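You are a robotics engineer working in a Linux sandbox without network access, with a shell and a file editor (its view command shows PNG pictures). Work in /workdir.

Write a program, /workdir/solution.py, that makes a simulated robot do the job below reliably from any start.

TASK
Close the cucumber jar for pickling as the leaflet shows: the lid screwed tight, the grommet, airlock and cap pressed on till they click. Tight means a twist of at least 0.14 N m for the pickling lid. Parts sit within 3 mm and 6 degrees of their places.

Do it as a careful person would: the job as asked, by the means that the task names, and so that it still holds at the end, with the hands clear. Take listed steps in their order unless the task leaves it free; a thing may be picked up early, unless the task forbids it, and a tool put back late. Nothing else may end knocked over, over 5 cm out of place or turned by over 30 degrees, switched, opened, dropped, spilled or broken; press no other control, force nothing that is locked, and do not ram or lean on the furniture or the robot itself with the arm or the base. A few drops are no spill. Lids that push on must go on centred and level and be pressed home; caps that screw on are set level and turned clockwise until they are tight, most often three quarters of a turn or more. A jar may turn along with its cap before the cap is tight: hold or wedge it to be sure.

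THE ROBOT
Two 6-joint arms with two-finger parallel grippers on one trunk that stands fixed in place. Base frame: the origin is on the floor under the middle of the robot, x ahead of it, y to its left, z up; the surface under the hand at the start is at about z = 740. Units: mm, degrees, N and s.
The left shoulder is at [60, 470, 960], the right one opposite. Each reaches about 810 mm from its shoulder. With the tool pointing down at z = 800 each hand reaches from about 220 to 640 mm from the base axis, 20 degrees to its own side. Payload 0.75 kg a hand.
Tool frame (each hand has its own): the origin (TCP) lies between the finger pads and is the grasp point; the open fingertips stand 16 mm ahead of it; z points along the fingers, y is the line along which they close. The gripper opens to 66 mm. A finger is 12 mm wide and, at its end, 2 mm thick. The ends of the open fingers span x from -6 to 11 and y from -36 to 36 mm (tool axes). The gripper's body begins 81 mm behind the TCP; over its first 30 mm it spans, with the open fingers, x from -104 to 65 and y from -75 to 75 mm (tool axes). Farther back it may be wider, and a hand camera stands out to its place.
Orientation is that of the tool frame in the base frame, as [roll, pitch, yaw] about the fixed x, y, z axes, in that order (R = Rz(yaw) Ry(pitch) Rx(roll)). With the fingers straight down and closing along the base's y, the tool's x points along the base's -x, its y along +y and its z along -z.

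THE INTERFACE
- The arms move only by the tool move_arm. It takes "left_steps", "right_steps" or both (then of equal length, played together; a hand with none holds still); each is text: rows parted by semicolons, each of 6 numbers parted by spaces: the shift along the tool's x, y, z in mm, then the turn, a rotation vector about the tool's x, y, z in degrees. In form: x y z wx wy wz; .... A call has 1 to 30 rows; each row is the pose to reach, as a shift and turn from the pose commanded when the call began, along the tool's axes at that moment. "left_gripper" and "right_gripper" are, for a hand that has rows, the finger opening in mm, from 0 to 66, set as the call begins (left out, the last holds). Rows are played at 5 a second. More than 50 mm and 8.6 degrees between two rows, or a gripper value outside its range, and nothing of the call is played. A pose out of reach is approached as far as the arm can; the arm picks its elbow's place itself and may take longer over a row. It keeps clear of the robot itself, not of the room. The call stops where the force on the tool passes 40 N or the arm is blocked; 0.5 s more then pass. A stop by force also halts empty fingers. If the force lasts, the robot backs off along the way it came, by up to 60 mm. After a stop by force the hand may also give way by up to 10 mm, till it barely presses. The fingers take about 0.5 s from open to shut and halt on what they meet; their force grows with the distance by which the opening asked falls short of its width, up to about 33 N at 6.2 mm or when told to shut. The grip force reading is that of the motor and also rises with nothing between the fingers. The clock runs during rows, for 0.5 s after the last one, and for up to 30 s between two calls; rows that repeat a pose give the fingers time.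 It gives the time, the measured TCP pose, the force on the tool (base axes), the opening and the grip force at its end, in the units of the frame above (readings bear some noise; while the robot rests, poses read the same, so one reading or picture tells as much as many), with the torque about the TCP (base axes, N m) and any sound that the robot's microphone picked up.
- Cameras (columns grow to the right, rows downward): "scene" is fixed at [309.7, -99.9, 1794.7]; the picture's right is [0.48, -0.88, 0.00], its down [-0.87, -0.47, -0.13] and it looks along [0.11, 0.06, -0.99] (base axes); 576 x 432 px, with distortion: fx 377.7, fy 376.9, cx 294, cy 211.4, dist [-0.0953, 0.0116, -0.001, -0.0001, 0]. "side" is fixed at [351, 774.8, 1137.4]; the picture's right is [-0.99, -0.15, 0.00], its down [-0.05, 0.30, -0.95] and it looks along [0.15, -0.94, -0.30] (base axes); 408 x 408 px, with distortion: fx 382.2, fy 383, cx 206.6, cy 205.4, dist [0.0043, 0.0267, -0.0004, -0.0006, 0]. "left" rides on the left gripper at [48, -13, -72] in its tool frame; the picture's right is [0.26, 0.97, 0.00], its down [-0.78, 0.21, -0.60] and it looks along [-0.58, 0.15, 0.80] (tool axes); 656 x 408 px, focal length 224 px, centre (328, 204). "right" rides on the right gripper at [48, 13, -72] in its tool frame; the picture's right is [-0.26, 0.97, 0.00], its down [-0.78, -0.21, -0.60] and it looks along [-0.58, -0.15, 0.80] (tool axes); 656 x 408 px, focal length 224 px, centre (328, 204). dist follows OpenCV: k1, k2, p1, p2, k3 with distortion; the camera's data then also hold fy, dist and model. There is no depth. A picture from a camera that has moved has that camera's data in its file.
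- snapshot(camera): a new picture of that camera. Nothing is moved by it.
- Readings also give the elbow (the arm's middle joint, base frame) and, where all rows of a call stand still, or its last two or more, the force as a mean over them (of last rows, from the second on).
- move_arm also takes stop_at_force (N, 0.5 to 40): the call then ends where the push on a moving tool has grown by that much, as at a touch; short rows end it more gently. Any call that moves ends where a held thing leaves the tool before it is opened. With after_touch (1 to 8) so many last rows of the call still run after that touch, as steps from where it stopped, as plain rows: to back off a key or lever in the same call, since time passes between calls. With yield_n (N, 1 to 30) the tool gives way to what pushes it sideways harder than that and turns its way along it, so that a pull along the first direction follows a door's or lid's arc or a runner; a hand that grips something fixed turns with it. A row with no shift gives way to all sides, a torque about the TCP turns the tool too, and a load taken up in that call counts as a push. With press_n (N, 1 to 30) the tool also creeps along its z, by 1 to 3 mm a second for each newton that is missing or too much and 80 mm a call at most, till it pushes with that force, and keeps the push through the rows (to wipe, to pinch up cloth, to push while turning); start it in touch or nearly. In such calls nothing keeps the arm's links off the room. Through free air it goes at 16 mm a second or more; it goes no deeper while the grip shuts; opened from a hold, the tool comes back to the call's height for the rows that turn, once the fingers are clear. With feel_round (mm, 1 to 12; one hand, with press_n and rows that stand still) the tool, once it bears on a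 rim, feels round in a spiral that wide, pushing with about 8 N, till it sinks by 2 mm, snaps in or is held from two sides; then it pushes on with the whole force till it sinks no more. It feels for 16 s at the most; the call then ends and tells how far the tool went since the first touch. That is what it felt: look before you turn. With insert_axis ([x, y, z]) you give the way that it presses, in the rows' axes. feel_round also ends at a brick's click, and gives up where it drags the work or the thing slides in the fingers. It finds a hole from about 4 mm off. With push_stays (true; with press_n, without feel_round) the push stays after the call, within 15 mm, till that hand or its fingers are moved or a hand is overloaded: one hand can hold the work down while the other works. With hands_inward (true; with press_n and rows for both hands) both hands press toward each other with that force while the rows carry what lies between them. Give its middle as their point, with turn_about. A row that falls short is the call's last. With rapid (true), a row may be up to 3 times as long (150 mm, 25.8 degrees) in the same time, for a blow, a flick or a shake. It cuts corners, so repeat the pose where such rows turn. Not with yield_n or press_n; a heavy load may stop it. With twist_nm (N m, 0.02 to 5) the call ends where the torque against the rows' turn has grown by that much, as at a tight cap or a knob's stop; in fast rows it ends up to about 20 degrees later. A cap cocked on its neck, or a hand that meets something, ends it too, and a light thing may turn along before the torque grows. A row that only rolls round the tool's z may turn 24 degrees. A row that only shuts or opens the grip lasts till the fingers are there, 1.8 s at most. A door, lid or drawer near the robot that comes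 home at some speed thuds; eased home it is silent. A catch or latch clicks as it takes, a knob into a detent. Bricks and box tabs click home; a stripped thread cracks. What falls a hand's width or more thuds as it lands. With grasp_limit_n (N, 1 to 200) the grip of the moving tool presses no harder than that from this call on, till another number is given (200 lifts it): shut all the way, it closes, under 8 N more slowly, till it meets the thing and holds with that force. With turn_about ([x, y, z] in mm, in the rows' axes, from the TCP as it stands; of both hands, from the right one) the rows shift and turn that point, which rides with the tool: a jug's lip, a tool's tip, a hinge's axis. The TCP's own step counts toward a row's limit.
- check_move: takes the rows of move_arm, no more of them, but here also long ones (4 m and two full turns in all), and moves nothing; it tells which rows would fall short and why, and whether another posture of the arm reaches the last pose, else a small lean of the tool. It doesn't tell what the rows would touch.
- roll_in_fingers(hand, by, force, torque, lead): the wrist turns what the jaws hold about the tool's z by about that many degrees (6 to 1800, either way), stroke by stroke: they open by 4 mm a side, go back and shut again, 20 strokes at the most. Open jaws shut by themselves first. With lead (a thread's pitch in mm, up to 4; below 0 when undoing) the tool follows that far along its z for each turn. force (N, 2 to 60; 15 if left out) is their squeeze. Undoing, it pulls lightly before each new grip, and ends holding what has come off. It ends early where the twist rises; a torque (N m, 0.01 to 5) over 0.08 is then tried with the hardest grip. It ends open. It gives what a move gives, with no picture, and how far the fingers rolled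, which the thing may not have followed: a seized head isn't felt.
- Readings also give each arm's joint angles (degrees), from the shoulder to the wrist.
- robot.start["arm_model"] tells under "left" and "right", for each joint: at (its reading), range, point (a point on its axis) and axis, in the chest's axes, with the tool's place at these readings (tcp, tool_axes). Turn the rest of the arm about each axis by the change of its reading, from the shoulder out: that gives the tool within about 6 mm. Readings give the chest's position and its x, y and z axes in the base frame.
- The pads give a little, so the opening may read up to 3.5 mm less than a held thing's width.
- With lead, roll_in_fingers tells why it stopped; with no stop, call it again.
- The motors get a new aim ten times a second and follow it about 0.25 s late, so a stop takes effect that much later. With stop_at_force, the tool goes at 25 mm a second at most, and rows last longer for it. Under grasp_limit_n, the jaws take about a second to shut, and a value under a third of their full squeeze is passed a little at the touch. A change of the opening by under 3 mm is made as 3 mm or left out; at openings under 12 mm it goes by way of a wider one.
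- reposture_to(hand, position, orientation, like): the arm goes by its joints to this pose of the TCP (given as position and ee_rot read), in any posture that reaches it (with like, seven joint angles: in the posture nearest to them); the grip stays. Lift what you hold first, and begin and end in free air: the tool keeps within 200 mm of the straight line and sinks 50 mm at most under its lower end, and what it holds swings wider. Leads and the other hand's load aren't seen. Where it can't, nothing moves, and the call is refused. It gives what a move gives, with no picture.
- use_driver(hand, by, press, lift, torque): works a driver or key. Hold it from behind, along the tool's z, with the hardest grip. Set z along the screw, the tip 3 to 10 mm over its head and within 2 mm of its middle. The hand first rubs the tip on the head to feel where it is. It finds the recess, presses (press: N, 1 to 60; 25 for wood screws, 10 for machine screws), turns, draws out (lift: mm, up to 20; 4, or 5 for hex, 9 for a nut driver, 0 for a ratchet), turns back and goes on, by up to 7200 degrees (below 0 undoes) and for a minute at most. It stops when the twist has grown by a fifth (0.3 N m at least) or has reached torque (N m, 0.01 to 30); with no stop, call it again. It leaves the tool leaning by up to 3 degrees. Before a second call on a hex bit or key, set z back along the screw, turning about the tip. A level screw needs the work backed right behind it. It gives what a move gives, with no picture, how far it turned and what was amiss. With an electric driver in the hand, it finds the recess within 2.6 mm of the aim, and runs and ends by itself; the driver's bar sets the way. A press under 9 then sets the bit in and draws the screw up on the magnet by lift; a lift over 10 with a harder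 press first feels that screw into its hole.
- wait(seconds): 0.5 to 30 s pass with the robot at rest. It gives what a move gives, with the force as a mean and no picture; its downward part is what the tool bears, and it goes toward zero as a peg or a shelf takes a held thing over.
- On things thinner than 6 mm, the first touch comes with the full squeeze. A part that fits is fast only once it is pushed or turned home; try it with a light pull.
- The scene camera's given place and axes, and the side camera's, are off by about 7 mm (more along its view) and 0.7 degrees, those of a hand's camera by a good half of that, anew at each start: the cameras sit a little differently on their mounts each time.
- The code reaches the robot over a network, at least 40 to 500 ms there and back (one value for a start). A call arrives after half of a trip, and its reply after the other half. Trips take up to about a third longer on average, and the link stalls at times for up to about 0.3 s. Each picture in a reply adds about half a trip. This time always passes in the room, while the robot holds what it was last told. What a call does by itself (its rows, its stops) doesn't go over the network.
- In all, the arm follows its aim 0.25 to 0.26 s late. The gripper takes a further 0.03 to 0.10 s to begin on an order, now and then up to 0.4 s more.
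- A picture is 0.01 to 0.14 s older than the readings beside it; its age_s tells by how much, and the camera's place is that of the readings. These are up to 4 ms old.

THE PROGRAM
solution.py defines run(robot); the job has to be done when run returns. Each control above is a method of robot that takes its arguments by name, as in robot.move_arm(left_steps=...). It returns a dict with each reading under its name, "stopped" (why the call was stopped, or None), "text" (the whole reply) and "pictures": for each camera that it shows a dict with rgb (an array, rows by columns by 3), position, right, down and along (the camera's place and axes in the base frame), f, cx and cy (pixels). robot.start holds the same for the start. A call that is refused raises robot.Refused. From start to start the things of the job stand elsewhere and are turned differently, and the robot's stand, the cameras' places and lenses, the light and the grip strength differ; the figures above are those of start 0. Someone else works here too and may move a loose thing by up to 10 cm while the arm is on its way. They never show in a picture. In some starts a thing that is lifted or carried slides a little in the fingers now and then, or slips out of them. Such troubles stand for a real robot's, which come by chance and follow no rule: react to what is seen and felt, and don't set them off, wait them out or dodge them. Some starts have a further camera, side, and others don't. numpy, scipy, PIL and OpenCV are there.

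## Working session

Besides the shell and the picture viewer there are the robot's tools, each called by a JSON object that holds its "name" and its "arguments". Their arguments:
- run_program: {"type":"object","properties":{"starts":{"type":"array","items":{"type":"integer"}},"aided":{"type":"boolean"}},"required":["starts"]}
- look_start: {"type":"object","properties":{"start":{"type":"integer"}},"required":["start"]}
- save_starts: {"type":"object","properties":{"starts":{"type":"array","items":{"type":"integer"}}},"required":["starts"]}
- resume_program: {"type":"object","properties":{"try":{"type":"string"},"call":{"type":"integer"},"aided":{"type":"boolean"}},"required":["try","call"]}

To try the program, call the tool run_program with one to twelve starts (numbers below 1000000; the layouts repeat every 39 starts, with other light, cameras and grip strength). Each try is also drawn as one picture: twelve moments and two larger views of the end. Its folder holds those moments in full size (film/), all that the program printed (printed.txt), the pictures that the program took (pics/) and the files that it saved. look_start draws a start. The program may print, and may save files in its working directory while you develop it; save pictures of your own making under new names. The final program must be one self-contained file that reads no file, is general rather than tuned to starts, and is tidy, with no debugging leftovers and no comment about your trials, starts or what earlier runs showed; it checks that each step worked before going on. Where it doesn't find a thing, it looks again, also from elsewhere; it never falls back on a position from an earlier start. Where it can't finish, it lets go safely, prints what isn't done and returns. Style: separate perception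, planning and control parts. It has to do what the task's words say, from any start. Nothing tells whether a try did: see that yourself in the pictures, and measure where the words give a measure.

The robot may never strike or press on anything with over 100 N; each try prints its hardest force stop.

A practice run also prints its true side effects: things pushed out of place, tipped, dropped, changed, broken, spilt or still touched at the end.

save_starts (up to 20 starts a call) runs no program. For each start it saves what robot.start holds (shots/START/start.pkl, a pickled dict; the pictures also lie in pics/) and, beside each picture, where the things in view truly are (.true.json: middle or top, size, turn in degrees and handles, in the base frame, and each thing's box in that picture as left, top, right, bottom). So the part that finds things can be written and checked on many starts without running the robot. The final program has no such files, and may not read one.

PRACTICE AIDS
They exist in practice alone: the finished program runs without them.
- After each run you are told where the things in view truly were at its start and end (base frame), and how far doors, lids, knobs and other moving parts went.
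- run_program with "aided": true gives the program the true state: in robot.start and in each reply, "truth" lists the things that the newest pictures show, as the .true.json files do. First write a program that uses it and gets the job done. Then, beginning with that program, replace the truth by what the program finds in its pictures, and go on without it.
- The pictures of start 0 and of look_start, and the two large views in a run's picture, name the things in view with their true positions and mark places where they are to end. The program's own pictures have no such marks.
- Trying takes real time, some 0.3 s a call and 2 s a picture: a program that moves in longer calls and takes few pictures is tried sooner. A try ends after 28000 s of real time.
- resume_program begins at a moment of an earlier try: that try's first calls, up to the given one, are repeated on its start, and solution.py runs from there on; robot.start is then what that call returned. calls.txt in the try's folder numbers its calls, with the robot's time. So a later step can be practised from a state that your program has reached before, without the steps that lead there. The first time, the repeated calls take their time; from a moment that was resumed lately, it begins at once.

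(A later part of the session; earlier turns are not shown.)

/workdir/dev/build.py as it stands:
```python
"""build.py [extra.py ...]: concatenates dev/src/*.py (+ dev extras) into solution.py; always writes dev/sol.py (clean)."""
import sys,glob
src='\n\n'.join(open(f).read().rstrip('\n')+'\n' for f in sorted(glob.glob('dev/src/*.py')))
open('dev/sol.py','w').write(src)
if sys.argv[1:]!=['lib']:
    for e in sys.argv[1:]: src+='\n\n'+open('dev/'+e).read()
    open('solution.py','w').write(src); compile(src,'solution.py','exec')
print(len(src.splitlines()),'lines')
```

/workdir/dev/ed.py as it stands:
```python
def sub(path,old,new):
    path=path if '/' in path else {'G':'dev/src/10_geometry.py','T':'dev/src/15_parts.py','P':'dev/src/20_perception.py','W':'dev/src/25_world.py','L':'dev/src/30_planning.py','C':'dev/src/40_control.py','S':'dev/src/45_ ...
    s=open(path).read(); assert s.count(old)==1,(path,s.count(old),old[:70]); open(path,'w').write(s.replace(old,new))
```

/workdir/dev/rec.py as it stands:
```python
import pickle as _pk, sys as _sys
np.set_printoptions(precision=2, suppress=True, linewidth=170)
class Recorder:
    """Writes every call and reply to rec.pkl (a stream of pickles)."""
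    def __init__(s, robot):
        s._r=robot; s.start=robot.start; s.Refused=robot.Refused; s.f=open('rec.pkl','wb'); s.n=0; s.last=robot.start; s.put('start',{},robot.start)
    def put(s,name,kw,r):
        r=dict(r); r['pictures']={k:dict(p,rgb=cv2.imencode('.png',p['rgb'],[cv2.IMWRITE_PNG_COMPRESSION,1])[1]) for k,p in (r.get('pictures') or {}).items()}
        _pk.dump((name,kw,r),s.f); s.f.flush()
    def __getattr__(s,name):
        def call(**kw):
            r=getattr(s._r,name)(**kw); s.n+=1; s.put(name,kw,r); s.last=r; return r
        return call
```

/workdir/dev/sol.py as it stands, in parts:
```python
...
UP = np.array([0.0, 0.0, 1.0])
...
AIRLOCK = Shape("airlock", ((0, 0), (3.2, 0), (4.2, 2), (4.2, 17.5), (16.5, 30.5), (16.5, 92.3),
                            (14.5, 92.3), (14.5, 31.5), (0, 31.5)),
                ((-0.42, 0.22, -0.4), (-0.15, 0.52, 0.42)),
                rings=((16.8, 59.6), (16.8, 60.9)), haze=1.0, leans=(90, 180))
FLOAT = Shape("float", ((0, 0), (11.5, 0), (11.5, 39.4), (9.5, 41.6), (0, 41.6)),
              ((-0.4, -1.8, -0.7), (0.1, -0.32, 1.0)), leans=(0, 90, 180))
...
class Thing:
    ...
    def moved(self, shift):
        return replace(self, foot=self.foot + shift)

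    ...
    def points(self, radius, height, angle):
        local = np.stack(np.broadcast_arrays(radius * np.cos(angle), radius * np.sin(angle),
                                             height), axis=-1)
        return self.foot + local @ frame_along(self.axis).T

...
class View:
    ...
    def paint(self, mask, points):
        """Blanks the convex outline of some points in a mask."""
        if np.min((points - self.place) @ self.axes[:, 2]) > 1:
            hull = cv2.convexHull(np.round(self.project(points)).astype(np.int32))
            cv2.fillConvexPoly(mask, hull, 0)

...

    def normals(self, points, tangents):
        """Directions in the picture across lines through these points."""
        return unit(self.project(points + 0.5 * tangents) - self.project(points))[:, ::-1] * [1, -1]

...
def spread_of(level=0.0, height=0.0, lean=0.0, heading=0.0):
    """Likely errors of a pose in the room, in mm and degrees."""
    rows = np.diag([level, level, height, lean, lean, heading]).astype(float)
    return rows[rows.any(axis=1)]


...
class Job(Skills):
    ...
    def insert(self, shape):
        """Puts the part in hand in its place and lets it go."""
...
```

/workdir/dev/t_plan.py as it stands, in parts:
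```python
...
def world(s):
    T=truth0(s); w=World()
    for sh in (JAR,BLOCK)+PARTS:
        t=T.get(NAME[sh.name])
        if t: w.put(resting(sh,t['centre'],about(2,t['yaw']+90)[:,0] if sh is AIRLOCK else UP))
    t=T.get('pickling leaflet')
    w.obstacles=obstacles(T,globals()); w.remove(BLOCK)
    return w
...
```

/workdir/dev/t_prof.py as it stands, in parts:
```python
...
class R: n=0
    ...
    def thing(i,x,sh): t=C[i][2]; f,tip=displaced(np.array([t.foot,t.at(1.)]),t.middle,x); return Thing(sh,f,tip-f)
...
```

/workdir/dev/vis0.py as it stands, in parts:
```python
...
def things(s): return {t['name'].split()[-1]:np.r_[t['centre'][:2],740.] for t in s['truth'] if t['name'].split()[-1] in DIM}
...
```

```bash
cd /workdir && cat dev/src/50_job.py; cat /tmp/t3.py
```

```text
# =============================================================================================
# The job
# =============================================================================================

@dataclass(frozen=True)
class Seat:
    """Heights of a part's underside over the table: as it enters, lies loose and is fastened."""
    entry: float
    rest: float
    home: float
    clicks: int = 0            # how many fits have snapped in once this part is in place
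    cocked: float = 5.0        # the greatest lean at which it can still be fastened
    drop: float = 0.0          # how far it falls after it is let go

    @property
    def gate(self):
        return self.entry - self.rest - self.drop

    @property
    def rise(self):
        return self.gate + 22

    def holds(self, thing, fastened):
        """Whether a part's height and lean are right, before or after it is fastened."""
        lean = angle_between(thing.axis, UP)
        highest = self.home + 5 if fastened else self.rest + 4 + lean / 10
        return (self.home - 4 < thing.foot[2] - TABLE_Z < highest
                and lean < (5 if fastened else self.cocked))


SEATS = {PRESS: Seat(165, 122, 122), WEIGHT: Seat(165, 125.5, 125.5), LID: Seat(165, 159, 151.5),
         GROMMET: Seat(186.5, 180.5, 179, 1, 38), AIRLOCK: Seat(196, 177, 176, 2),
         FLOAT: Seat(268, 210, 210, 2, 10, 38), CAP: Seat(268, 261, 260, 3)}
# Shifts of the aim for each try at an opening that a part has missed.
AIMS = np.array([[0, 0, 0], [0, 0, 0], [1.5, 0, 0], [-1.5, 0, 0], [0, 1.5, 0], [0, -1.5, 0]])
PUSHES = (9, 12, 15, 18, 21, 24, 27, 30, 33, 36, 40)
THREAD_PITCH = 6.0
TIGHT = 0.14
SNUG = 0.16                    # a twist as read, beyond what a lid that runs free shows
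ATTEMPTS = 6


def tight(twists):
    """Whether the last twists read leave TIGHT or more when the joints' friction is taken off."""
    return twists[-1] > TIGHT + 0.18 or min(twists[-2:]) > TIGHT + 0.1


class Job(Skills):
    """The leaflet's steps, each one checked and, if need be, done again."""

    def goal(self, shape):
        """The pose in which a part is to be let go."""
        things = self.world.things
        centre = things[LID if LID in self.world.stack else JAR].foot
        if shape is WEIGHT:
            stray = (things[PRESS].foot - centre) * LEVEL
            centre = centre + unit(stray) * max(level_length(stray) - 1, 0)
        return Thing(shape, centre * LEVEL + (TABLE_Z + SEATS[shape].rest + SEATS[shape].drop) * UP)

    def on_table(self, shape):
        return shape in self.world.things and self.world.things[shape].foot[2] < TABLE_Z + 100

    def fetch(self, shape):
        """Gets a part into a hand that can put it in its place, by way of the table if need be."""
        rise = SEATS[shape].rise
        if self.hold and self.planner.headed(self.hold, self.goal(shape), rise).cost > 30:
            self.put_aside()
        for _ in range(5):
            if self.hold:
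                return
            if shape not in self.world.things:
                self.find(shape)
            goal = self.goal(shape)
            stance, rest = self.planner.first_leg(self.world.things[shape], goal, rise)
            self.pick(stance)
            if rest is not goal:
                self.set_down(rest)
        raise Trouble(f"the {shape.name} does not get to the jar")

    def aimed(self, shape):
        """The stance for the part in hand at its goal."""
        stance = self.planner.headed(self.hold, self.goal(shape), SEATS[shape].rise)
        if not np.isfinite(stance.cost):
            raise Trouble(f"the {shape.name} is held in a way that does not reach the jar")
        return stance

    def approach(self, shape):
        """Carries the part in hand to a little over its opening, looking at the jar on the way."""
        rise, stance = SEATS[shape].rise, self.aimed(shape)
        over = self.planner.joints(stance, self.goal(shape), rise)
        view = self.look(self.world.things[self.world.anchor], stance.side, over)
        self.watch_load(view)
        if not self.track(view):
            self.find_jar()
        stance = self.aimed(shape)
        self.go(stance.side, self.planner.joints(stance, self.goal(shape), rise))
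        return stance

    def lower(self, stance, goal):
        """Lowers the part in hand toward its goal; tells whether it got there."""
        shape, foot = goal.shape, stance.held.foot
        lowest = {GROMMET: 2.0, FLOAT: 1.5}.get(shape, -5.0)
        bears = self.feel_down(stance, goal, foot, lowest, SEATS[shape].gate)
        if bears:
            self.body.relax(stance.side)
        if shape is GROMMET:
            return True        # once it is let go, it finds the hole by itself
        self.watch_load(self.view(stance.side))
        height = self.offset(replace(stance, held=self.load), goal, self.load.foot)[2]
        if shape is FLOAT:
            return height < SEATS[shape].gate - 7
        if height < -3.5 and not bears:
            raise Trouble(f"nothing bears the {shape.name} where the jar was")
        return height < 3.5

    def insert(self, shape):
        """Puts the part in hand in its place and lets it go."""
        seat, stance = SEATS[shape], self.approach(shape)
        for aim in AIMS:
            self.slide(stance, self.goal(shape), seat.gate + 6)
            view = self.view(stance.side)
            self.watch_load(view, closely=shape in (GROMMET, AIRLOCK))
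            seen = [self.track(view, 1.5, each) for each in (AIRLOCK, LID)
                    if each in self.world.stack]
            if False in seen and not any(seen):
                raise Trouble(f"the jar does not show under the {shape.name}")
            stance, goal = replace(stance, held=self.load), self.goal(shape).moved(aim)
            if self.lower(stance, goal):
                break
        else:
            raise Trouble(f"the {shape.name} does not go in")
        if shape is AIRLOCK:
            self.shove(shape, stance.held.foot, [push for push in PUSHES if push <= 30])
        self.leave(stance, goal)

    def leave(self, stance, goal):
        """Lets go of a part at its goal; one that has play there is centred first."""
        seat, foot = SEATS[goal.shape], stance.held.foot
        if goal.shape in (PRESS, WEIGHT, FLOAT):
            self.centre(stance, goal, foot, self.offset(stance, goal, foot)[2] + 1)
        thing = goal.moved(self.offset(stance, goal, foot) * LEVEL)
        self.world.stack.append(goal.shape)
        self.let_go(stance, thing, seat.rise + 10)
        self.world.put(thing.moved(-seat.drop * UP))

    def stray(self, shape):
        """Looks at a part in the jar from above; tells how far it is off the jar's middle."""
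        world = self.world
        view = self.look(world.things[JAR], opening=WIDE_OPEN, slants=STEEP)
        for each in (shape, JAR):
            fit = world.fit(view, world.things[each], spread_of(2, 0.7))
            if fit and fit.good:
                world.put(fit.thing)
            elif each is shape:
                raise Trouble(f"the {shape.name} does not show in the jar")
        return level_length(world.things[shape].foot - world.things[JAR].foot)

    def centre_in_jar(self, shape):
        """Takes the press or the weight again and shifts it until it is in the jar's middle."""
        for allowed in (1.4, 1.8, 2.2):
            if self.stray(shape) < allowed:
                return
            thing, seat = self.world.things[shape], SEATS[shape]
            stances = [stance.charged(3 * (stance.side != self.working))
                       for stance in self.planner.stances(thing, seat.rise)]
            stance = stances[np.argmin(costs_of(stances))]
            self.go(stance.side, self.planner.joints(stance, thing, seat.rise), stance.grip.opening)
            self.slide(stance, thing, 7)
            self.grasp(stance, thing)
            self.world.stack.remove(shape)
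            goal = Thing(shape, self.world.things[JAR].foot * LEVEL + thing.foot[2] * UP)
            self.leave(self.hold, goal)
        if self.stray(shape) > 3:
            raise Trouble(f"the {shape.name} stays off the jar's middle")

    def swing(self, stance, lid, creep, angles, push, **options):
        """Turns the lid clockwise through these angles while pushing on it.

        The hand creeps by so much for each degree. Tells the angle reached and if it stopped.
        """
        tcp, axes = replace(stance, heading=stance.heading - angles).tool(lid)
        path = self.rig.joints(stance.side, tcp + np.outer(angles, creep), axes)
        stopped = self.body.bear(stance.side, path, push, stance.pinch, **options)
        return rotvec_of(stance.tool(lid)[1] @ self.tool()[1].T)[2], stopped

    def stroke(self, stance, span, creep, twists):
        """Grips the lid and turns it: briskly while it runs free, then in short, firm steps.

        Tells the angle, and adds the twist after each of these steps to twists.
        """
        lid, angle, snug = self.world.things[LID], 0.0, twists[-1] > SNUG
        self.slide(stance, lid, 5)
        self.close_on(stance, lid)
        if not snug:
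            arc = max(span - 12, 25)
            angles = np.linspace(0, arc, int(arc / 7.5) + 2)[1:]
            angle, stopped = self.swing(stance, lid, creep, angles, 6, twist_nm=TIGHT)
            snug = stopped or self.arm.torque[2] > SNUG
        for _ in range(4):
            if snug and angle < span - 6 and not tight(twists):
                angle, _ = self.swing(stance, lid, creep, angle + np.linspace(3, 11, 4), 14)
                twists.append(self.arm.torque[2])
                snug = twists[-1] > SNUG
        self.body.relax(stance.side)
        self.body.grip(stance.side, stance.grip.opening)
        return angle

    def screw(self):
        """Screws the lid tight, stroke by stroke; the push on it keeps the jar from turning.

        Where the strokes drag the jar along, the next ones lean the other way.
        """
        world, twists, origin = self.world, [0.0], None
        stance, span = self.planner.stroke(world.things[LID], self.working)
        side, descent = stance.side, -THREAD_PITCH / 360 * UP
        self.go(side, self.planner.joints(stance, world.things[LID], 22), stance.grip.opening)
        for _ in range(int(900 / span) + 3):
            if not any(self.track(self.view(side)) for _ in range(2)):
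                raise Trouble("the lid is not where it was")
            origin = origin or world.things[LID]
            drift = (world.things[LID].foot - origin.foot) * LEVEL
            creep = descent - unit(drift) * np.clip(level_length(drift) - 1, 0, 4) / span
            angle = self.stroke(stance, span, creep, twists)
            lid = world.things[LID].moved(angle * descent)
            world.put(lid)
            turned = replace(stance, heading=stance.heading - angle)
            if tight(twists):
                self.slide(turned, lid, 25)
                if lid.foot[2] > TABLE_Z + SEATS[LID].home + 3.5:
                    raise Trouble("the lid jams before it is down")
                print(f"lid: tight, with a twist of {twists[-1]:.2f} N m read at the wrist")
                return
            headings = np.linspace(turned.heading, stance.heading, int(span / 10) + 1)
            back = self.planner.joints(replace(stance, heading=headings), lid, 20)
            self.body.travel({side: [self.planner.joints(turned, lid, 8), *back]})
        raise Trouble("the lid does not get tight")

    def shove(self, shape, point, pushes):
        """Pushes straight down, harder each time, until the part is heard to snap in."""
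        q = self.arm.q
        for push in pushes:
            if self.body.clicks >= SEATS[shape].clicks:
                break
            if self.body.bear(self.working, [q] * 3, push, point):
                break
        self.body.relax(self.working)

    def press_home(self, shape):
        """Presses on a part with the fingertips until it clicks."""
        stance = self.planner.pressing(self.world.things[shape], self.working)
        over = self.planner.joints(stance, self.world.things[shape], 25)
        if stance.side != self.working:
            self.track(self.look(self.world.things[LID], stance.side, over))
        thing = self.world.things[shape]
        self.go(stance.side, self.planner.joints(stance, thing, 25), stance.grip.opening)
        self.slide(stance, thing, 11)
        if not self.feel_down(stance, thing, stance.pinch, -7.0, 1.0):
            raise Trouble(f"the fingertips do not meet the {shape.name}")
        self.shove(shape, stance.pinch, PUSHES)
        self.slide(stance, thing, 35)
        if self.body.clicks < SEATS[shape].clicks:
            raise Trouble(f"the {shape.name} did not click")

    def inspect(self, shape, fastened):
        """Looks whether a part sits on the jar's axis, at about its height and upright enough."""
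        world, seat = self.world, SEATS[shape]
        view = self.look(world.things[shape], opening=50, slants=STEEP if shape is FLOAT else HIGH)
        if shape is not LID:
            self.track(view, 2)
        guess = Thing(shape, world.things[LID].foot * LEVEL + world.things[shape].foot[2] * UP)
        play = {LID: 3.0, FLOAT: 2.0}.get(shape, 0.7)
        fit = world.fit(view, guess, spread_of(play, 2, 0 if shape is FLOAT else 2))
        if shape is GROMMET and not (fastened or fit and fit.support > 0.8):
            fit = world.fit(view, guess.moved(2 * UP), spread_of(2, 2, 14))
        if not (fit and fit.good):
            raise Trouble(f"the {shape.name} does not show in its place")
        if not seat.holds(fit.thing, fastened):
            raise Trouble(f"the {shape.name} sits askew")
        if shape is LID:
            world.move_stack(Thing(LID, fit.thing.foot))
        else:
            world.put(guess)

    def fasten(self, shape):
        """Does what the leaflet asks once a part is in its place, and checks the outcome."""
        if shape in (PRESS, WEIGHT):
            self.centre_in_jar(shape)
            return
        self.inspect(shape, fastened=False)
        if shape is LID:
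            self.screw()
        elif self.body.clicks < SEATS[shape].clicks:
            self.press_home(AIRLOCK if shape is FLOAT else shape)
        else:
            return
        self.inspect(shape, fastened=True)

    def find_on_jar(self, shape):
        """Looks for a part in and on the jar, from above and aslant; tells whether it is there."""
        world, seat = self.world, SEATS[shape]
        guesses = [Thing(shape, self.goal(shape).foot * LEVEL + (TABLE_Z + height) * UP)
                   for height in sorted({seat.home, seat.rest, seat.entry})]
        world.put(guesses[-1])
        views = [self.look_down(guesses[0]), self.look(guesses[0], slants=ASLANT)]
        world.remove(shape)
        self.track(views[0])
        spreads = [spread_of(1.5, 2, 1.5), spread_of(6, 2, 7), spread_of(2, 2, seat.cocked / 2.5)]
        thing = agreed_pose(views, product(guesses, spreads))
        if thing:
            world.put(thing)
            if seat.holds(thing, fastened=False):
                world.stack.append(shape)
        return bool(thing)

    def recover(self, shape):
        """Backs off after trouble and finds out where the jar and the part are now.

        A part in hand is set down to be taken anew, unless a moved jar accounts for the trouble.
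        """
        self.back_off()
        with suppress(Trouble):
            self.feel()
        stood = self.world.things[JAR].foot
        if not self.on_table(shape):
            self.find_jar()
        if self.hold and level_length(self.world.things[JAR].foot - stood) < 5:
            with suppress(Trouble):
                self.put_aside()
        if self.hold:
            return
        if shape in self.world.stack:
            self.world.stack.remove(shape)
        if self.on_table(shape) or not self.find_on_jar(shape):
            self.find(shape)

    def place(self, shape):
        """One step of the leaflet, taken up again from how things are after any trouble."""
        self.planner.shunned = []
        for attempt in range(ATTEMPTS):
            try:
                if attempt:
                    self.recover(shape)
                if shape not in self.world.stack:
                    self.fetch(shape)
                    self.insert(shape)
                self.fasten(shape)
                return
            except Trouble as trouble:
                print(f"{shape.name}: {trouble}")
                if self.working:
                    self.planner.shunned.append((self.working, self.arm.q))
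        raise Trouble(f"the {shape.name} is not in place after {ATTEMPTS} attempts")

    def take_stock(self):
        """Finds the jar and the parts, looking again for any that the first look has missed."""
        self.survey()
        with suppress(Trouble):
            self.find_jar()
        if JAR not in self.world.things:
            raise Trouble("there is no jar in sight")
        for shape in PARTS:
            with suppress(Trouble):
                if shape not in self.world.things:
                    self.find(shape)

    def withdraw(self):
        """Sets down whatever is held and takes the hands clear."""
        mishaps = Trouble, self.body.robot.Refused
        with suppress(*mishaps):
            self.back_off()
        with suppress(*mishaps):
            if self.hold:
                self.put_aside()
        with suppress(*mishaps):
            self.park()
        if self.hold:
            print(f"The {self.hold.held.shape.name} is still held: it could not be set down.")


def run(robot):
    job, undone = Job(robot), list(PARTS)
    try:
        job.take_stock()
        while undone:
            job.place(undone[0])
            print(f"{undone.pop(0).name}: in place")
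    except (Trouble, robot.Refused) as trouble:
        print(f"Stopped: {trouble}. Not done: {', '.join(shape.name for shape in undone)}.")
    finally:
        job.withdraw()
import sys,glob; sys.path.insert(0,'/workdir/dev')
from ck import *
from copy import copy
E0=[];E1=[]
for run in sorted(glob.glob('/workdir/runs/029*')+glob.glob('/workdir/runs/03[06]*')):
    run=run[14:]
    try: job=ck(run,'cap')
    except Exception: continue
    log=open(f'/workdir/runs/{run}/log.txt').read().splitlines(); b=[i for i,l in enumerate(log) if 'CHECKPOINT cap' in l][0]
    a=[i for i,l in enumerate(log[:b]) if 'LEAVE' in l][-1]
    ns=sorted({int(l.split()[3][1:]) for l in log[a:b] if ' fit ' in l and ' float ' in l})
    L=short(run,max(ns)+1); w=job.world; T={}
    for x in L:
        for t in x[2].get('truth') or []: T[t['name']]=t
    tr=(np.array(T['airlock float']['centre'])-T['airlock']['centre'])[:2]
    for n in ns:
        v=viewof(job,L,n); f=w.fit(v,w.things[LID],spread_of(2,.7))
        lid=f.thing if f and f.good else w.things[LID]
        guess=Thing(FLOAT,lid.foot*LEVEL+w.things[FLOAT].foot[2]*UP); al=Thing(AIRLOCK,lid.foot*LEVEL+w.things[AIRLOCK].foot[2]*UP)
        f0=w.fit(v,guess,spread_of(2,2))
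        u=copy(v); o=np.ones_like(v.free); v.paint(o,al.points(17.5,92.3,np.arange(0,6.28,.2))); u.free=v.free*(1-o)
        f1=w.fit(u,guess,spread_of(2,2))
        s=lambda f:'none' if not f else '%.2f/%.2f/%.2f %s %s'%(f.support,f.visible,f.colour,(f.thing.foot-guess.foot).round(1),'' if f.good else 'BAD')
        print(run[4:],n,'slant %.0f'%angle_between(v.place-al.at(92),UP),tr,s(f0).ljust(36),s(f1))
        if f0 and f1: E0.append((f0.thing.foot-guess.foot)[:2]-tr); E1.append((f1.thing.foot-guess.foot)[:2]-tr)
print(np.sqrt(np.mean(np.square(E0))),np.sqrt(np.mean(np.square(E1))))
```

```bash
cd /workdir && cp -r dev/src dev/src_ctx14 && cat > /tmp/e1.py <<'EOF'
import sys; sys.path.insert(0,'/workdir/dev')
from ed import sub
sub('P','''    def normals(self, points, tangents):
''','''    def through_mouth(self, thing):
        """This view with everything masked but what shows in the top of a hollow thing."""
        view, outside = copy(self), np.ones_like(self.free)
        shape, angles = thing.shape, np.linspace(0, 2 * np.pi, 30)
        self.paint(outside, thing.points(shape.radius + 1, shape.height, angles))
        view.free = self.free * (1 - outside)
        return view

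    def normals(self, points, tangents):
''')
sub('J','''            fit = world.fit(view, guess.moved(2 * UP), spread_of(2, 2, 14))
''','''            fit = world.fit(view, guess.moved(2 * UP), spread_of(2, 2, 14))
        if shape is FLOAT and not (fit and fit.good):
            fit = world.fit(view.through_mouth(world.things[AIRLOCK]), guess, spread_of(play, 2))
''')
EOF
python3 /tmp/e1.py && python3 dev/build.py rec.py dbg.py && cat dev/src/40_control.py
```

```text
2464 lines
# =============================================================================================
# Control: moving the soft arms
# =============================================================================================

JOINT_STIFFNESS = np.array([1.4, 4.4, 4.1, 1.5, 2.0, 1.0])         # N m per degree
JOINT_FRICTION = np.array([0.22, 0.68, 0.38, 0.06, 0.06, 0.22])    # in degrees of command
ROW_SHIFT, ROW_TURN, MOST_ROWS = 45.0, 8.0, 30
SETTLING_TIME = 0.3            # pictures lag, and an arm still sways when its move ends


def gravity_lead(q):
    """How far the command has to lead the joints to bear the arm's weight."""
    upper, fore = np.sin(np.radians([q[1] + 11.0, q[1] + q[2]]))
    return np.array([0.0, -1.15 * upper - 0.45 * fore, -0.35 * fore, 0.0, -0.25, 0.0])


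def push_lead(side, q, push, point):
    """How far the command has to lead for a point of the tool to push straight down."""
    return -push * np.degrees(arm_jacobian(side, q, point)[2]) / 1000 / JOINT_STIFFNESS


def row_lengths(side, path):
    """How many rows of the greatest length it takes from each point of a joint path to the next."""
    _, _, tcp, axes = arm_chain(side, path)
    shift = np.linalg.norm(np.diff(tcp, axis=0), axis=1)
    swing = np.linalg.norm(rotvec_of(axes[1:] @ np.swapaxes(axes[:-1], 1, 2)), axis=1)
    return np.maximum(shift / ROW_SHIFT, swing / ROW_TURN) + 1e-9


def interpolated(path, marks, at):
    """The joint angles at some marks, of a path whose points have the given marks."""
    return np.column_stack([np.interp(at, marks, joint) for joint in np.transpose(path)])


def in_reach(path):
    if not np.isfinite(path).all():
        raise Trouble("a pose is out of reach")


class Arm:
    """One arm's readings, and the joint angles that it is thought to be commanded to."""

    def __init__(self, side, reply):
        self.side = side
        self.read(reply)
        self.mounts = []           # where each picture put the camera in the tool frame
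        self.bias = np.zeros(6)    # the lead that is needed beyond gravity_lead
        self.restart()

    def restart(self):
        """At the start and after a stop, the arm is commanded to stay where it is."""
        self.command = self.holding(self.q)
        self.drag = np.zeros(6)    # how far each joint's friction is taken up, from -1 to 1

    def read(self, reply):
        axes = Rotation.from_euler("xyz", reply[self.side + "_ee_rot"], degrees=True).as_matrix()
        self.q = arm_joints(self.side, np.array(reply[self.side + "_position"], float), axes)
        self.opening = reply[self.side + "_grip_width"]
        self.squeeze = reply[self.side + "_grip_force"]
        self.force = np.array(reply.get(self.side + "_mean force", reply[self.side + "_ft_force"]))
        self.torque = np.array(reply[self.side + "_torque"], float)

    def read_view(self, view):
        """A picture brings no readings, but its camera's given pose tells the joint angles."""
        axes = view.given_axes @ hand_camera(self.side)[1].T
        self.mounts.append((view.given_place - arm_chain(self.side, self.q)[2]) @ axes)
        tcp = view.given_place - axes @ np.median(self.mounts, axis=0)
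        self.q = arm_joints(self.side, tcp, axes)
        view.q, view.opening = self.q, self.opening

    def holding(self, q):
        """The command under which the joints rest at q without any strain."""
        return q + gravity_lead(q) + self.bias

    def learn_bias(self):
        self.bias += 0.5 * (self.command - JOINT_FRICTION * self.drag - self.holding(self.q))

    def steps(self, commands):
        """The rows that take the command through these joint angles; they then count as sent."""
        _, _, tcp, axes = arm_chain(self.side, np.vstack([self.command, commands]))
        rows = np.hstack([(tcp[1:] - tcp[0]) @ axes[0], rotvec_of(axes[0].T @ axes[1:])])
        for change in np.diff(np.vstack([self.command, commands]), axis=0):
            self.drag = np.clip(self.drag + change / JOINT_FRICTION, -1, 1)
        self.command = np.array(commands[-1])
        return "; ".join(" ".join(f"{value:.3f}" for value in row) for row in rows)

    def commands_along(self, path, push=0.0, point=(0.0, 0.0, 0.0)):
        """Commands for a joint path, led by what weight, friction and a push will hold back."""
        commands = []
        for before, q in zip([self.q, *path], path):
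            lead = push_lead(self.side, q, push, point)
            way = np.tanh((q - before + np.clip(lead, -0.3, 0.3)) / 0.2)
            commands.append(self.holding(q) + lead + JOINT_FRICTION * way)
        return commands


class Body:
    """The robot's two arms, its cameras and its microphone."""

    def __init__(self, robot):
        self.robot = robot
        self.arms = {side: Arm(side, robot.start) for side in SIDES}
        self.clicks = 0            # how many fits were heard to snap in and not to pop out again
        self.leaning = False       # whether an arm leant on something during the last move
        self.slipping = False      # whether that move ended as a held thing left its place

    def listen(self, reply):
        heard = str(reply.get("heard"))
        self.clicks += heard.count("snap") + heard.count("click") - heard.count("pop")
        return reply

    def send(self, commands, opening=None, **options):
        """Plays joint commands, given for each arm that moves; tells why they stopped, if so."""
        paths = {side: in_reach([self.arms[side].command, *commands[side]]) for side in commands}
        lengths = np.max([row_lengths(side, path) for side, path in paths.items()], axis=0)
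        marks = np.concatenate([row + np.linspace(0, 1, int(length / 1.04) + 2)[1:]
                                for row, length in enumerate(lengths)])
        self.leaning = False
        for batch in np.array_split(marks, (len(marks) - 1) // MOST_ROWS + 1):
            for side, path in paths.items():
                rows = interpolated(path, np.arange(len(path)), batch)
                options[side + "_steps"] = self.arms[side].steps(rows)
                if opening is not None:
                    options[side + "_gripper"] = float(opening)
            reply = self.listen(self.robot.move_arm(**options))
            self.leaning |= "leant on" in reply["text"]
            self.slipping = "left the tool" in str(reply["stopped"])
            for arm in self.arms.values():
                arm.read(reply)
            if reply["stopped"]:
                for side in paths:
                    self.arms[side].restart()
                return reply["stopped"]
        return None

    def travel(self, paths, opening=None):
        """Moves one arm or both through free air along joint paths, easing into the end."""
        fine, marks = {}, {}
        for side, path in paths.items():
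            corners = [self.arms[side].command, *self.arms[side].commands_along(in_reach(path))]
            fine[side] = np.vstack([np.linspace(a, b, 40) for a, b in zip(corners, corners[1:])])
            marks[side] = np.r_[0.0, np.cumsum(row_lengths(side, fine[side]))]
        length = max(0.3, *(each[-1] for each in marks.values()))
        rows = int(np.ceil(length + 0.6))
        shares = np.r_[np.linspace(0, 1 - min(0.25 / length, 0.4), rows + 1)[1:], 1.0]
        stopped = self.send({side: interpolated(fine[side], marks[side], shares * marks[side][-1])
                             for side in paths}, opening)
        if stopped:
            raise Trouble(f"the arm did not get there: {stopped}")
        for side in paths:
            self.arms[side].learn_bias()

    def bear(self, side, path, push, point, **options):
        """Follows a fine joint path while a point of the tool pushes straight down."""
        arm = self.arms[side]
        commands = arm.commands_along(in_reach(path), push, point)
        return self.send({side: [(arm.command + commands[0]) / 2, *commands]}, **options)

    def relax(self, side):
        """Takes all strain off the joints where they stand."""
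        arm = self.arms[side]
        self.send({side: np.linspace(arm.command, arm.holding(arm.q), 4)[1:]})

    def grip(self, side, opening, rows=2, **options):
        self.send({side: [self.arms[side].command] * rows}, opening, **options)

    def miss(self, side, goal, point):
        """How far a point of the tool is from where it would be at the goal's joint angles."""
        _, _, tcp, axes = arm_chain(side, in_reach([goal, self.arms[side].q]))
        return np.subtract(*(tcp + axes @ point))

    def nudge(self, side, goal, point, height_weight=0.7):
        """Moves a point of the tool a short way to its goal, sparing joints that would reverse."""
        arm = self.arms[side]
        slope = arm_jacobian(side, arm.q, point)
        weights = np.array([2.0, 2.0, height_weight, 1.2, 1.2, 0.3])
        wanted = np.r_[self.miss(side, goal, point), slope[3:] @ (goal - arm.q)] * weights
        slope = slope * weights[:, None]
        options = []
        for used in product((0, 1), repeat=3):
            part = slope * np.r_[used, 1, 1, 1]
            change = np.linalg.solve(part.T @ part + 0.3 * np.eye(6), part.T @ wanted)
            slack = np.tanh(np.abs(change) / 0.03) * JOINT_FRICTION * (np.sign(change) - arm.drag)
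            doubt = part * (0.25 * np.abs(slack) + 0.06)
            options.append((np.sum((wanted - part @ change)**2) + np.sum(doubt**2), change + slack))
        change = min(options, key=lambda option: option[0])[1]
        rows = int(np.linalg.norm(wanted[:3] / weights[:3]) / 8) + 1
        shares = np.r_[1:rows + 1, rows] / rows
        stopped = self.send({side: arm.command + np.outer(shares, change)})
        if stopped and not self.slipping:
            raise Trouble(f"the hand has met something: {stopped}")

    def picture(self, camera):
        time.sleep(SETTLING_TIME)
        view = View(camera, self.listen(self.robot.snapshot(camera=camera))["pictures"][camera])
        if camera in SIDES:
            self.arms[camera].read_view(view)
        return view
```

```bash
cd /workdir && cat dev/src/30_planning.py
```

```text
# =============================================================================================
# Planning: grasps, clearances and routes
# =============================================================================================

@dataclass(frozen=True)
class Grip:
    """Where a part is taken: the radius and middle height of that zone, and how hard."""
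    radius: float
    height: float
    floor: float = 0.0         # the fingertips stay above this height of the part
    force: float = 0.0
    margin: float = 0.0        # gap between each open finger and the part

    @property
    def opening(self):
        return 2 * (self.radius + self.margin)


# The usual grip of each part comes first; further ones are for tight places.
GRIPS = {PRESS: [Grip(6.7, 28, 17, 25, 6)],
         WEIGHT: [Grip(14.7, 26, 16, 30, 4)],
         LID: [Grip(20.5, 28, 20, 60, 7)],
         GROMMET: [Grip(12.9, 13.5, 9.8, 2.5, 6)],
         AIRLOCK: [Grip(16.5, 70, 50, 30, 8), Grip(16.5, 70, 50, 30, 3.5),
                   Grip(16.5, 82, 62, 30, 3.5), Grip(16.5, 52, 36, 30, 3.5)],
         FLOAT: [Grip(11.5, 35, 30, 10, 4)],
         CAP: [Grip(20.0, 8, 3, 10, 6)]}
# Where the fingertips bear on the parts that are pressed home.
TOUCHES = {GROMMET: Grip(7.5, GROMMET.height), AIRLOCK: Grip(14.5, AIRLOCK.height),
           CAP: Grip(3.0, CAP.height)}
FINGERTIP_X, FINGERTIP_Z = 2.5, 18.0
WIDE_OPEN = 66.0
HOVER = 55.0
CLEARANCE = 6.0
RELAY_COST = 4.0
TILTS = np.r_[np.arange(0.0, 49, 6), np.arange(54.0, 127, 9), np.arange(132.0, 181, 6)]
TILTS = np.r_[-TILTS[-2:0:-1], TILTS]
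DOWNWARD_TILTS = TILTS[np.abs(TILTS) < 50]
# Looks, by their angle from the vertical.
STEEP, HIGH, ASLANT, OBLIQUE = (0, 3), (0, 35), (25, 35), (40, 55)
HEADING_STEP = 5.0
HEADINGS = np.arange(0.0, 360, HEADING_STEP)

# Balls (x, y, z, radius) that cover a finger, y outward from its pad, and the rest of the hand.
FINGER_BALLS = np.array([[0, 1.5, 16, 2], [6, 1.5, 16, 2], [-3, 3.5, 4, 4], [8, 3.5, 4, 4],
                         [-6, 6.5, -9, 6.5], [8, 6.5, -9, 6.5], [-8, 12, -25, 11],
                         [10, 12, -25, 11], [0, 18, -45, 22], [0, 22, -68, 24]])
HAND_BALLS = np.array([[0, -53, -99, 29], [0, -18, -100, 27], [0, 18, -100, 27],
                       [0, 53, -99, 29], [0, 0, -130, 36], [0, 0, -158, 46], [0, 0, -197, 38],
                       [54, 0, -82, 28], [40, 0, -115, 25], [-48, 0, -128, 30],
                       [-76, 0, -130, 34], [-88, -12, -121, 25], [-88, 12, -121, 25]])
# Balls round the forearm's two links: how far behind the wrist, how far to the side, radius.
FORELINK_BALLS = np.array([[25, 0, 33], [52, 0, 32], [85, 0, 32], [60, 20, 29], [80, 20, 29],
                           [98, 20, 29]])
HINDLINK_BALLS = np.array([[120, 0, 33], [150, -12, 29], [150, 12, 29], [180, -18, 29],
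                           [180, 18, 29], [215, -26, 29], [215, 26, 29]])
STAND_FRONT, STAND_TOP, ARM_BASE_RADIUS, ARM_BASE_TOP = 178.0, 838.0, 75.0, 1010.0
FIELD_MARGIN = 80


@cache
def nearness_field(shape):
    """FIELD_MARGIN less the distance from the part, over radius and height in half mm."""
    size = 2 * int(shape.height + 2 * FIELD_MARGIN), 2 * int(shape.radius + FIELD_MARGIN)
    outside = np.ones(size, np.uint8)
    corners = 2 * (np.array(shape.profile) + [0, FIELD_MARGIN])
    cv2.fillPoly(outside, [np.round(corners).astype(np.int32)], 0)
    return np.maximum(FIELD_MARGIN - cv2.distanceTransform(outside, cv2.DIST_L2, 5) / 2, 0)


def distance_to(thing, points):
    offset = points - thing.foot
    height = offset @ thing.axis
    radius = np.sqrt(np.maximum(np.sum(offset**2, axis=-1) - height**2, 0))
    cells = 2 * np.stack([radius, height + FIELD_MARGIN], axis=-1)
    return FIELD_MARGIN - sample(nearness_field(thing.shape), cells)


def distance_to_fixtures(points):
    """The distance from the robot's own stand, from the table's far corners and from its back."""
    x, y, z = np.moveaxis(points, -1, 0)
    return np.minimum.reduce([
        np.hypot(np.maximum(x - STAND_FRONT, 0), np.maximum(z - STAND_TOP, 0)),
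        np.maximum(np.hypot(x - 60, np.abs(y) - 470) - ARM_BASE_RADIUS, z - ARM_BASE_TOP),
        np.maximum.reduce([740 - x, 380 - np.abs(y), z - 960]), 860 - x])


def tilted_axis(tilt):
    """A part's axis in the tool frame when the fingers lean by tilt against it."""
    return -about(1, tilt)[:, 2]


def held_pose(shape, grip, tilt):
    """The part in the tool frame when it is gripped with this tilt."""
    axis = tilted_axis(tilt)
    room = grip.height - grip.floor - 5 * abs(axis[0])
    depth = np.clip(room / -axis[2], 2.5, 10) if abs(tilt) < 50 else min(grip.radius, 9)
    height = grip.height
    if abs(tilt) > 130:
        depth, height = 4.0, min(height, shape.height - 7.5)
    return Thing(shape, np.array([FINGERTIP_X, 0, FINGERTIP_Z - depth]) - height * axis, axis)


def pressed_pose(shape, tilt):
    """The part in the tool frame when the fingertips touch its top with this tilt."""
    axis = tilted_axis(tilt)
    tips = FINGER_EDGES[1:3] * [1, 0, 1]
    shares = np.exp(-tips @ axis)
    return Thing(shape, shares @ tips / shares.sum() - shape.height * axis, axis)


@dataclass(frozen=True)
class Stance:
    """A way to have a part at the fingers: arm, grip, the part in the tool frame, heading."""
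    side: str
    grip: Grip
    held: Thing
    heading: float = 0.0
    cost: float = np.inf

    @property
    def pinch(self):
        """The point of the tool that lies on the part's axis, between the fingers."""
        return self.held.at(self.grip.height)

    def tool(self, thing):
        axes = thing.frame @ about(2, self.heading) @ frame_along(self.held.axis).T
        return thing.foot - axes @ self.held.foot, axes

    def charged(self, cost):
        return replace(self, cost=self.cost + cost)


def costs_of(stances):
    return np.array([stance.cost for stance in stances])


def awkwardness(q):
    """A cost of postures that grows near the limits, the stretched arm and the straight wrist."""
    spare = np.minimum.reduce([np.min(q - JOINT_MIN, axis=-1), np.min(JOINT_MAX - q, axis=-1),
                               q[..., 2] - 17, q[..., 4] - 7])
    cost = ((q[..., 3] / 70)**2 + (q[..., 5] / 110)**2 + (np.maximum(50 - q[..., 2], 0) / 20)**2
            + (np.maximum(35 - q[..., 4], 0) / 18)**2 + 3 * np.maximum(7 - spare, 0))
    return np.where(spare > 0.5, cost, np.inf)


def tightness(gap):
    """A cost of narrow gaps; the balls that stand for the arm are a little larger than it."""
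    cost = 4 / np.maximum(gap - 4, 1) + 5 * np.maximum(CLEARANCE - gap, 0)
    return np.where(gap > -2, cost, np.inf)


class Planner:
    """Finds stances, ways to bring a part to the jar, routes and places to look from."""

    def __init__(self, world):
        self.world, self.rig = world, world.rig
        self.shunned = []          # arms and their joint angles at which a step has failed

    def clearance(self, side, q, opening, load=None, close=(), things=None):
        """The least gap between arm, hand or load and the room at each set of joint angles.

        The fingers may come nearer to the table and to the shapes in close than to the rest.
        """
        elbow, wrist, tcp, axes = self.rig.chain(side, q)
        fingers = both_fingers(FINGER_BALLS[:, :3], opening).reshape(-1, 3)
        carried = load.hull(10).reshape(-1, 3) if load else np.zeros((0, 3))
        local = np.vstack([fingers, HAND_BALLS[:, :3], carried])
        back = unit(elbow - wrist)
        points = [tcp[:, None] + local @ np.swapaxes(axes, 1, 2)]
        for balls, pointer in ((FORELINK_BALLS, SIDES[side] * axes[..., 2]), (HINDLINK_BALLS, UP)):
            ways = np.stack([back, unit(np.cross(pointer, back))], axis=1)
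            points.append(wrist[:, None] + balls[:, :2] @ ways)
        points = np.concatenate(points, axis=1)
        radii = np.r_[FINGER_BALLS[:, 3], FINGER_BALLS[:, 3], HAND_BALLS[:, 3],
                      np.zeros(len(carried)), FORELINK_BALLS[:, 2], HINDLINK_BALLS[:, 2]]
        grace = 5.5 * (np.arange(len(radii)) < len(fingers))
        gaps = [points[..., 2] - TABLE_Z + grace, distance_to_fixtures(points)]
        gaps += [obstacle.distance(points) for obstacle in self.world.obstacles]
        for thing in self.world.others() if things is None else things:
            gaps.append(distance_to(thing, points) + grace * (thing.shape in close))
        return np.min(np.minimum.reduce(gaps) - radii, axis=1)

    def joints(self, stance, thing, rise=0.0):
        tcp, axes = stance.tool(thing)
        return self.rig.joints(stance.side, tcp + np.multiply.outer(rise, UP), axes)

    def heading_costs(self, stance, thing, rise):
        """For each heading, the cost of coming straight down on the thing from rise above it."""
        stance = replace(stance, heading=HEADINGS)
        levels = [self.joints(stance, thing, share * rise) for share in (0, 0.25, 0.6, 1)]
        costs = np.max([awkwardness(q) for q in levels], axis=0)
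        costs[np.any(np.abs(levels[0] - levels[-1]) > 40, axis=1)] = np.inf
        usable = np.isfinite(costs)
        if usable.any():
            things = self.world.others(thing.shape) + [thing]
            close = [thing.shape] + (self.world.stack if thing.foot[2] > TABLE_Z + 100 else [])
            gaps = self.clearance(stance.side, np.vstack([q[usable] for q in levels]),
                                  stance.grip.opening, None, close, things)
            costs[usable] += tightness(gaps.reshape(len(levels), -1).min(axis=0))
            for side, q in self.shunned:
                apart = np.abs(levels[0][usable] - q).max(axis=1)
                costs[usable] += 2.5 * (side == stance.side) * np.exp(-(apart / 20)**2)
        return costs

    def headed(self, stance, thing, rise=HOVER):
        """The stance with its best heading on the thing; its cost is infinite if it has none."""
        costs = self.heading_costs(stance, thing, rise)
        return replace(stance, heading=HEADINGS[np.argmin(costs)], cost=costs.min())

    def stances(self, thing, rise=HOVER, unusual=False):
        """The best stance on the thing for each arm, tilt and grip; unusual ones if asked."""
        lean, grips = angle_between(thing.axis, UP), GRIPS[thing.shape]
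        stances = []
        for side, grip, tilt in product(self.world.hands, grips if unusual else grips[:1], TILTS):
            stance = Stance(side, grip, held_pose(thing.shape, grip, tilt))
            slant = abs(abs(tilt) - lean)
            if slant <= (95 if unusual or thing.shape is AIRLOCK else 50):
                stance = self.headed(stance, thing, rise)
            stances.append(stance.charged((slant / 30)**2 + (grip is not grips[0])))
        return stances

    def pressing(self, thing, side):
        """The stance to press on a part's top with the fingertips, of this arm if it suits."""
        stances = [self.headed(Stance(arm, TOUCHES[thing.shape], pressed_pose(thing.shape, tilt)),
                               thing, 40).charged((tilt / 12)**2 + 3 * (arm != side))
                   for arm, tilt in product(self.world.hands, DOWNWARD_TILTS)]
        if not np.isfinite(costs_of(stances).min()):
            raise Trouble(f"neither arm can press on the {thing.shape.name}")
        return stances[np.argmin(costs_of(stances))]

    def stroke(self, lid, side):
        """The stance to begin a clockwise stroke on the lid with, and the angle that it allows."""
        grip, options = GRIPS[LID][0], []
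        for arm, tilt in product(self.world.hands, DOWNWARD_TILTS):
            stance = Stance(arm, grip, held_pose(LID, grip, tilt), HEADINGS)
            costs, q = self.heading_costs(stance, lid, 25), self.joints(stance, lid)
            smooth = np.abs(q - np.roll(q, 1, axis=0)).max(axis=1) < 2.5 * HEADING_STEP
            smooth &= np.roll(costs, 1) < 9
            for start in np.flatnonzero(costs < 9):
                steps = np.argmin(np.r_[smooth[start - np.arange(int(160 / HEADING_STEP))], False])
                span = steps * HEADING_STEP
                if span >= 30:
                    mean = costs[start - np.arange(steps + 1)].mean()
                    cost = 300 / span + (tilt / 20)**2 + 0.5 * mean + (arm != side)
                    options.append((replace(stance, heading=HEADINGS[start], cost=cost), span))
        if not options:
            raise Trouble("neither arm can turn the lid")
        return min(options, key=lambda option: option[0].cost)

    def free_spots(self, shape, count):
        """Places on the table, spread out and clear of everything, to set a part down at."""
        grid = level_grid(np.arange(330.0, 580, 20), np.arange(-300.0, 301, 20), TABLE_Z)
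        grid = grid.reshape(-1, 3)
        gaps = [obstacle.distance(grid) - 10 for obstacle in self.world.obstacles]
        gaps += [level_length(grid - thing.middle)
                 - (70 if thing.shape in (JAR, AIRLOCK) else thing.shape.radius + 10)
                 for thing in self.world.others(shape)]
        room = np.min(gaps, axis=0) - max(shape.radius, shape.height / 2)
        merit = np.minimum(room, 40) - 0.15 * level_length(grid - [330, 0, 0])
        merit[room < 8] = -np.inf
        spots = []
        while len(spots) < count and np.isfinite(merit.max()):
            spots.append(grid[np.argmax(merit)])
            merit[level_length(grid - spots[-1]) < 55] = -np.inf
        return spots

    def rests(self, shape, lying=False):
        """Poses in which a part can be left on the table to be taken again in another way."""
        leans = {shape.leans[0]} | {90} & set(shape.leans if lying else ())
        spots = self.free_spots(shape, 4 if 90 in leans else 8)
        return [rest for spot in spots for rest in table_poses(shape, sorted(leans), spot, 6)]

    def cheapest_way(self, thing, goal, rise, unusual):
        """The cost of bringing a part to its goal, the first stance, and where that leg ends."""
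        picks = self.stances(thing, HOVER, unusual)
        finish = costs_of(self.stances(goal, rise, unusual))
        direct = costs_of(picks) + finish
        if direct.min() < RELAY_COST + 2 * finish.min():
            return direct.min(), picks[np.argmin(direct)], goal
        rests = self.rests(thing.shape, lying=thing.axis[2] < 0.5)
        table = np.array([finish] + [costs_of(self.stances(at, HOVER, unusual)) for at in rests])
        onward = np.r_[0.0, np.full(len(rests), np.inf)]
        for _ in range(2):
            best = np.min(table + onward[:, None], axis=0)
            onward[1:] = RELAY_COST + np.min(table[1:] + best, axis=1)
        total = costs_of(picks) + table + onward[:, None]
        rest, pick = np.unravel_index(np.argmin(total), total.shape)
        return total.min(), picks[pick], ([goal] + rests)[rest]

    def first_leg(self, thing, goal, rise):
        """The stance to take a part with and where to bring it: the goal, or a rest on the way."""
        cost, stance, end = self.cheapest_way(thing, goal, rise, unusual=False)
        if cost > 25:
            cost, stance, end = self.cheapest_way(thing, goal, rise, unusual=True)
        if not np.isfinite(cost):
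            raise Trouble(f"no grasp brings the {thing.shape.name} to the jar")
        return stance, end

    def route(self, side, start, end, opening, load=None):
        """Joint angles to pass through on a clear way from start to end."""
        def raised(q):
            vias = [q + [0, -lift, fold, 0, (lift - fold) * np.cos(np.radians(q[3])), 0]
                    for lift in (9, 20, 34) for fold in (0, lift, 2 * lift)]
            for via in vias:
                via[4] = np.clip(via[4], 15, 118)
            return [q] + [via for via in vias if np.isfinite(awkwardness(via))]

        if not np.isfinite(end).all():
            raise Trouble("a pose is out of reach")
        ends = self.clearance(side, np.array([start, end]), opening, load)
        paths = [np.array([start, a, b, end]) for a, b in product(raised(start), raised(end))]
        paths.sort(key=lambda path: np.abs(np.diff(path, axis=0)).max(axis=1).sum())
        best, best_spare = None, -12.0
        for path in paths:
            q = np.vstack([np.linspace(a, b, int(np.abs(b - a).max() / 2) + 2)
                           for a, b in zip(path, path[1:])])
            tcp = self.rig.tool(side, q)[0]
            wanted = [gap - 2 + 0.15 * np.linalg.norm(tcp - tcp[i], axis=1)
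                      for gap, i in zip(ends, (0, -1))]
            gaps = self.clearance(side, q, opening, load)
            spare = np.min(gaps - np.minimum(np.minimum(*wanted), 24))
            if spare >= 0:
                return list(path[1:])
            if spare > best_spare and gaps.min() > min(ends.min() - 1, 3):
                best, best_spare = list(path[1:]), spare
        if best is None:
            raise Trouble("there is no clear way for the arm")
        return best

    def over(self, side, point, load):
        """The cost and the joint angles of having a hand at a point in free air, looking down."""
        heading, tilt = np.array(list(product(HEADINGS, np.arange(-12.0, 61, 12)))).T
        q = self.rig.joints(side, point, hand_axes(heading, tilt))
        costs = awkwardness(q) + (tilt / 30)**2
        usable = np.isfinite(costs)
        if usable.any():
            costs[usable] += tightness(self.clearance(side, q[usable], WIDE_OPEN, load) - 8)
        return costs.min(), q[np.argmin(costs)]

    def outlook(self, view, q, target, opening, load=None, slants=HIGH):
        """Joint angles near q from which a hand's camera sees the target within these slants.

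        The view is any of that camera; it tells the lens and what the fingers and load hide.
        """
        side, view = view.camera, copy(view)
        view.q, view.opening = q, opening
        tcp, axes = self.rig.tool(side, q)
        free = self.rig.aim(view).free_of([load.carried(tcp, axes)] if load else [])
        free = cv2.erode(free, np.ones((9, 9)), borderValue=0)
        shape = target.shape
        marks = target.points(shape.radius, shape.height * np.array([[0.75], [1]]),
                              np.arange(0, 6.2, 0.4)).reshape(-1, 3)
        across = np.arange(-150.0, 151, 20 if slants == STEEP else 25)
        places = tcp + np.array(list(product(across, across, (0.0, 30.0, 70.0))))
        options, costs = [], []
        for swing, nod in product((0, -25, 25), (0, 13, 26, -13)):
            turned = about(2, swing) @ axes @ about(1, nod)
            seen = sample(free, view.project(tcp + (marks - places[:, None]) @ turned @ axes.T))
            rays = places + turned @ self.rig.mount(side)[0] - target.at(shape.height)
            slant = angle_between(rays, UP)
            options.append(self.rig.joints(side, places, turned))
            costs.append(np.linalg.norm(places - tcp, axis=1) / 250 + abs(swing) / 120
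                         + abs(nod) / 80 + 3 * np.maximum(0.85 - seen.mean(axis=1), 0)
                         + np.abs(slant - np.clip(slant, *slants)) / 30)
        options, costs = np.vstack(options), np.concatenate(costs)
        costs += 0.05 * awkwardness(options) + (np.abs(options - q).max(axis=1) > 50)
        best = [i for i in np.argsort(costs)[:600] if np.isfinite(costs[i])]
        gaps = self.clearance(side, np.vstack([q, options[best]]), opening, load)
        clear = options[best][gaps[1:] > min(gaps[0] - 1, 18)]
        return clear[0] if len(clear) else q
```

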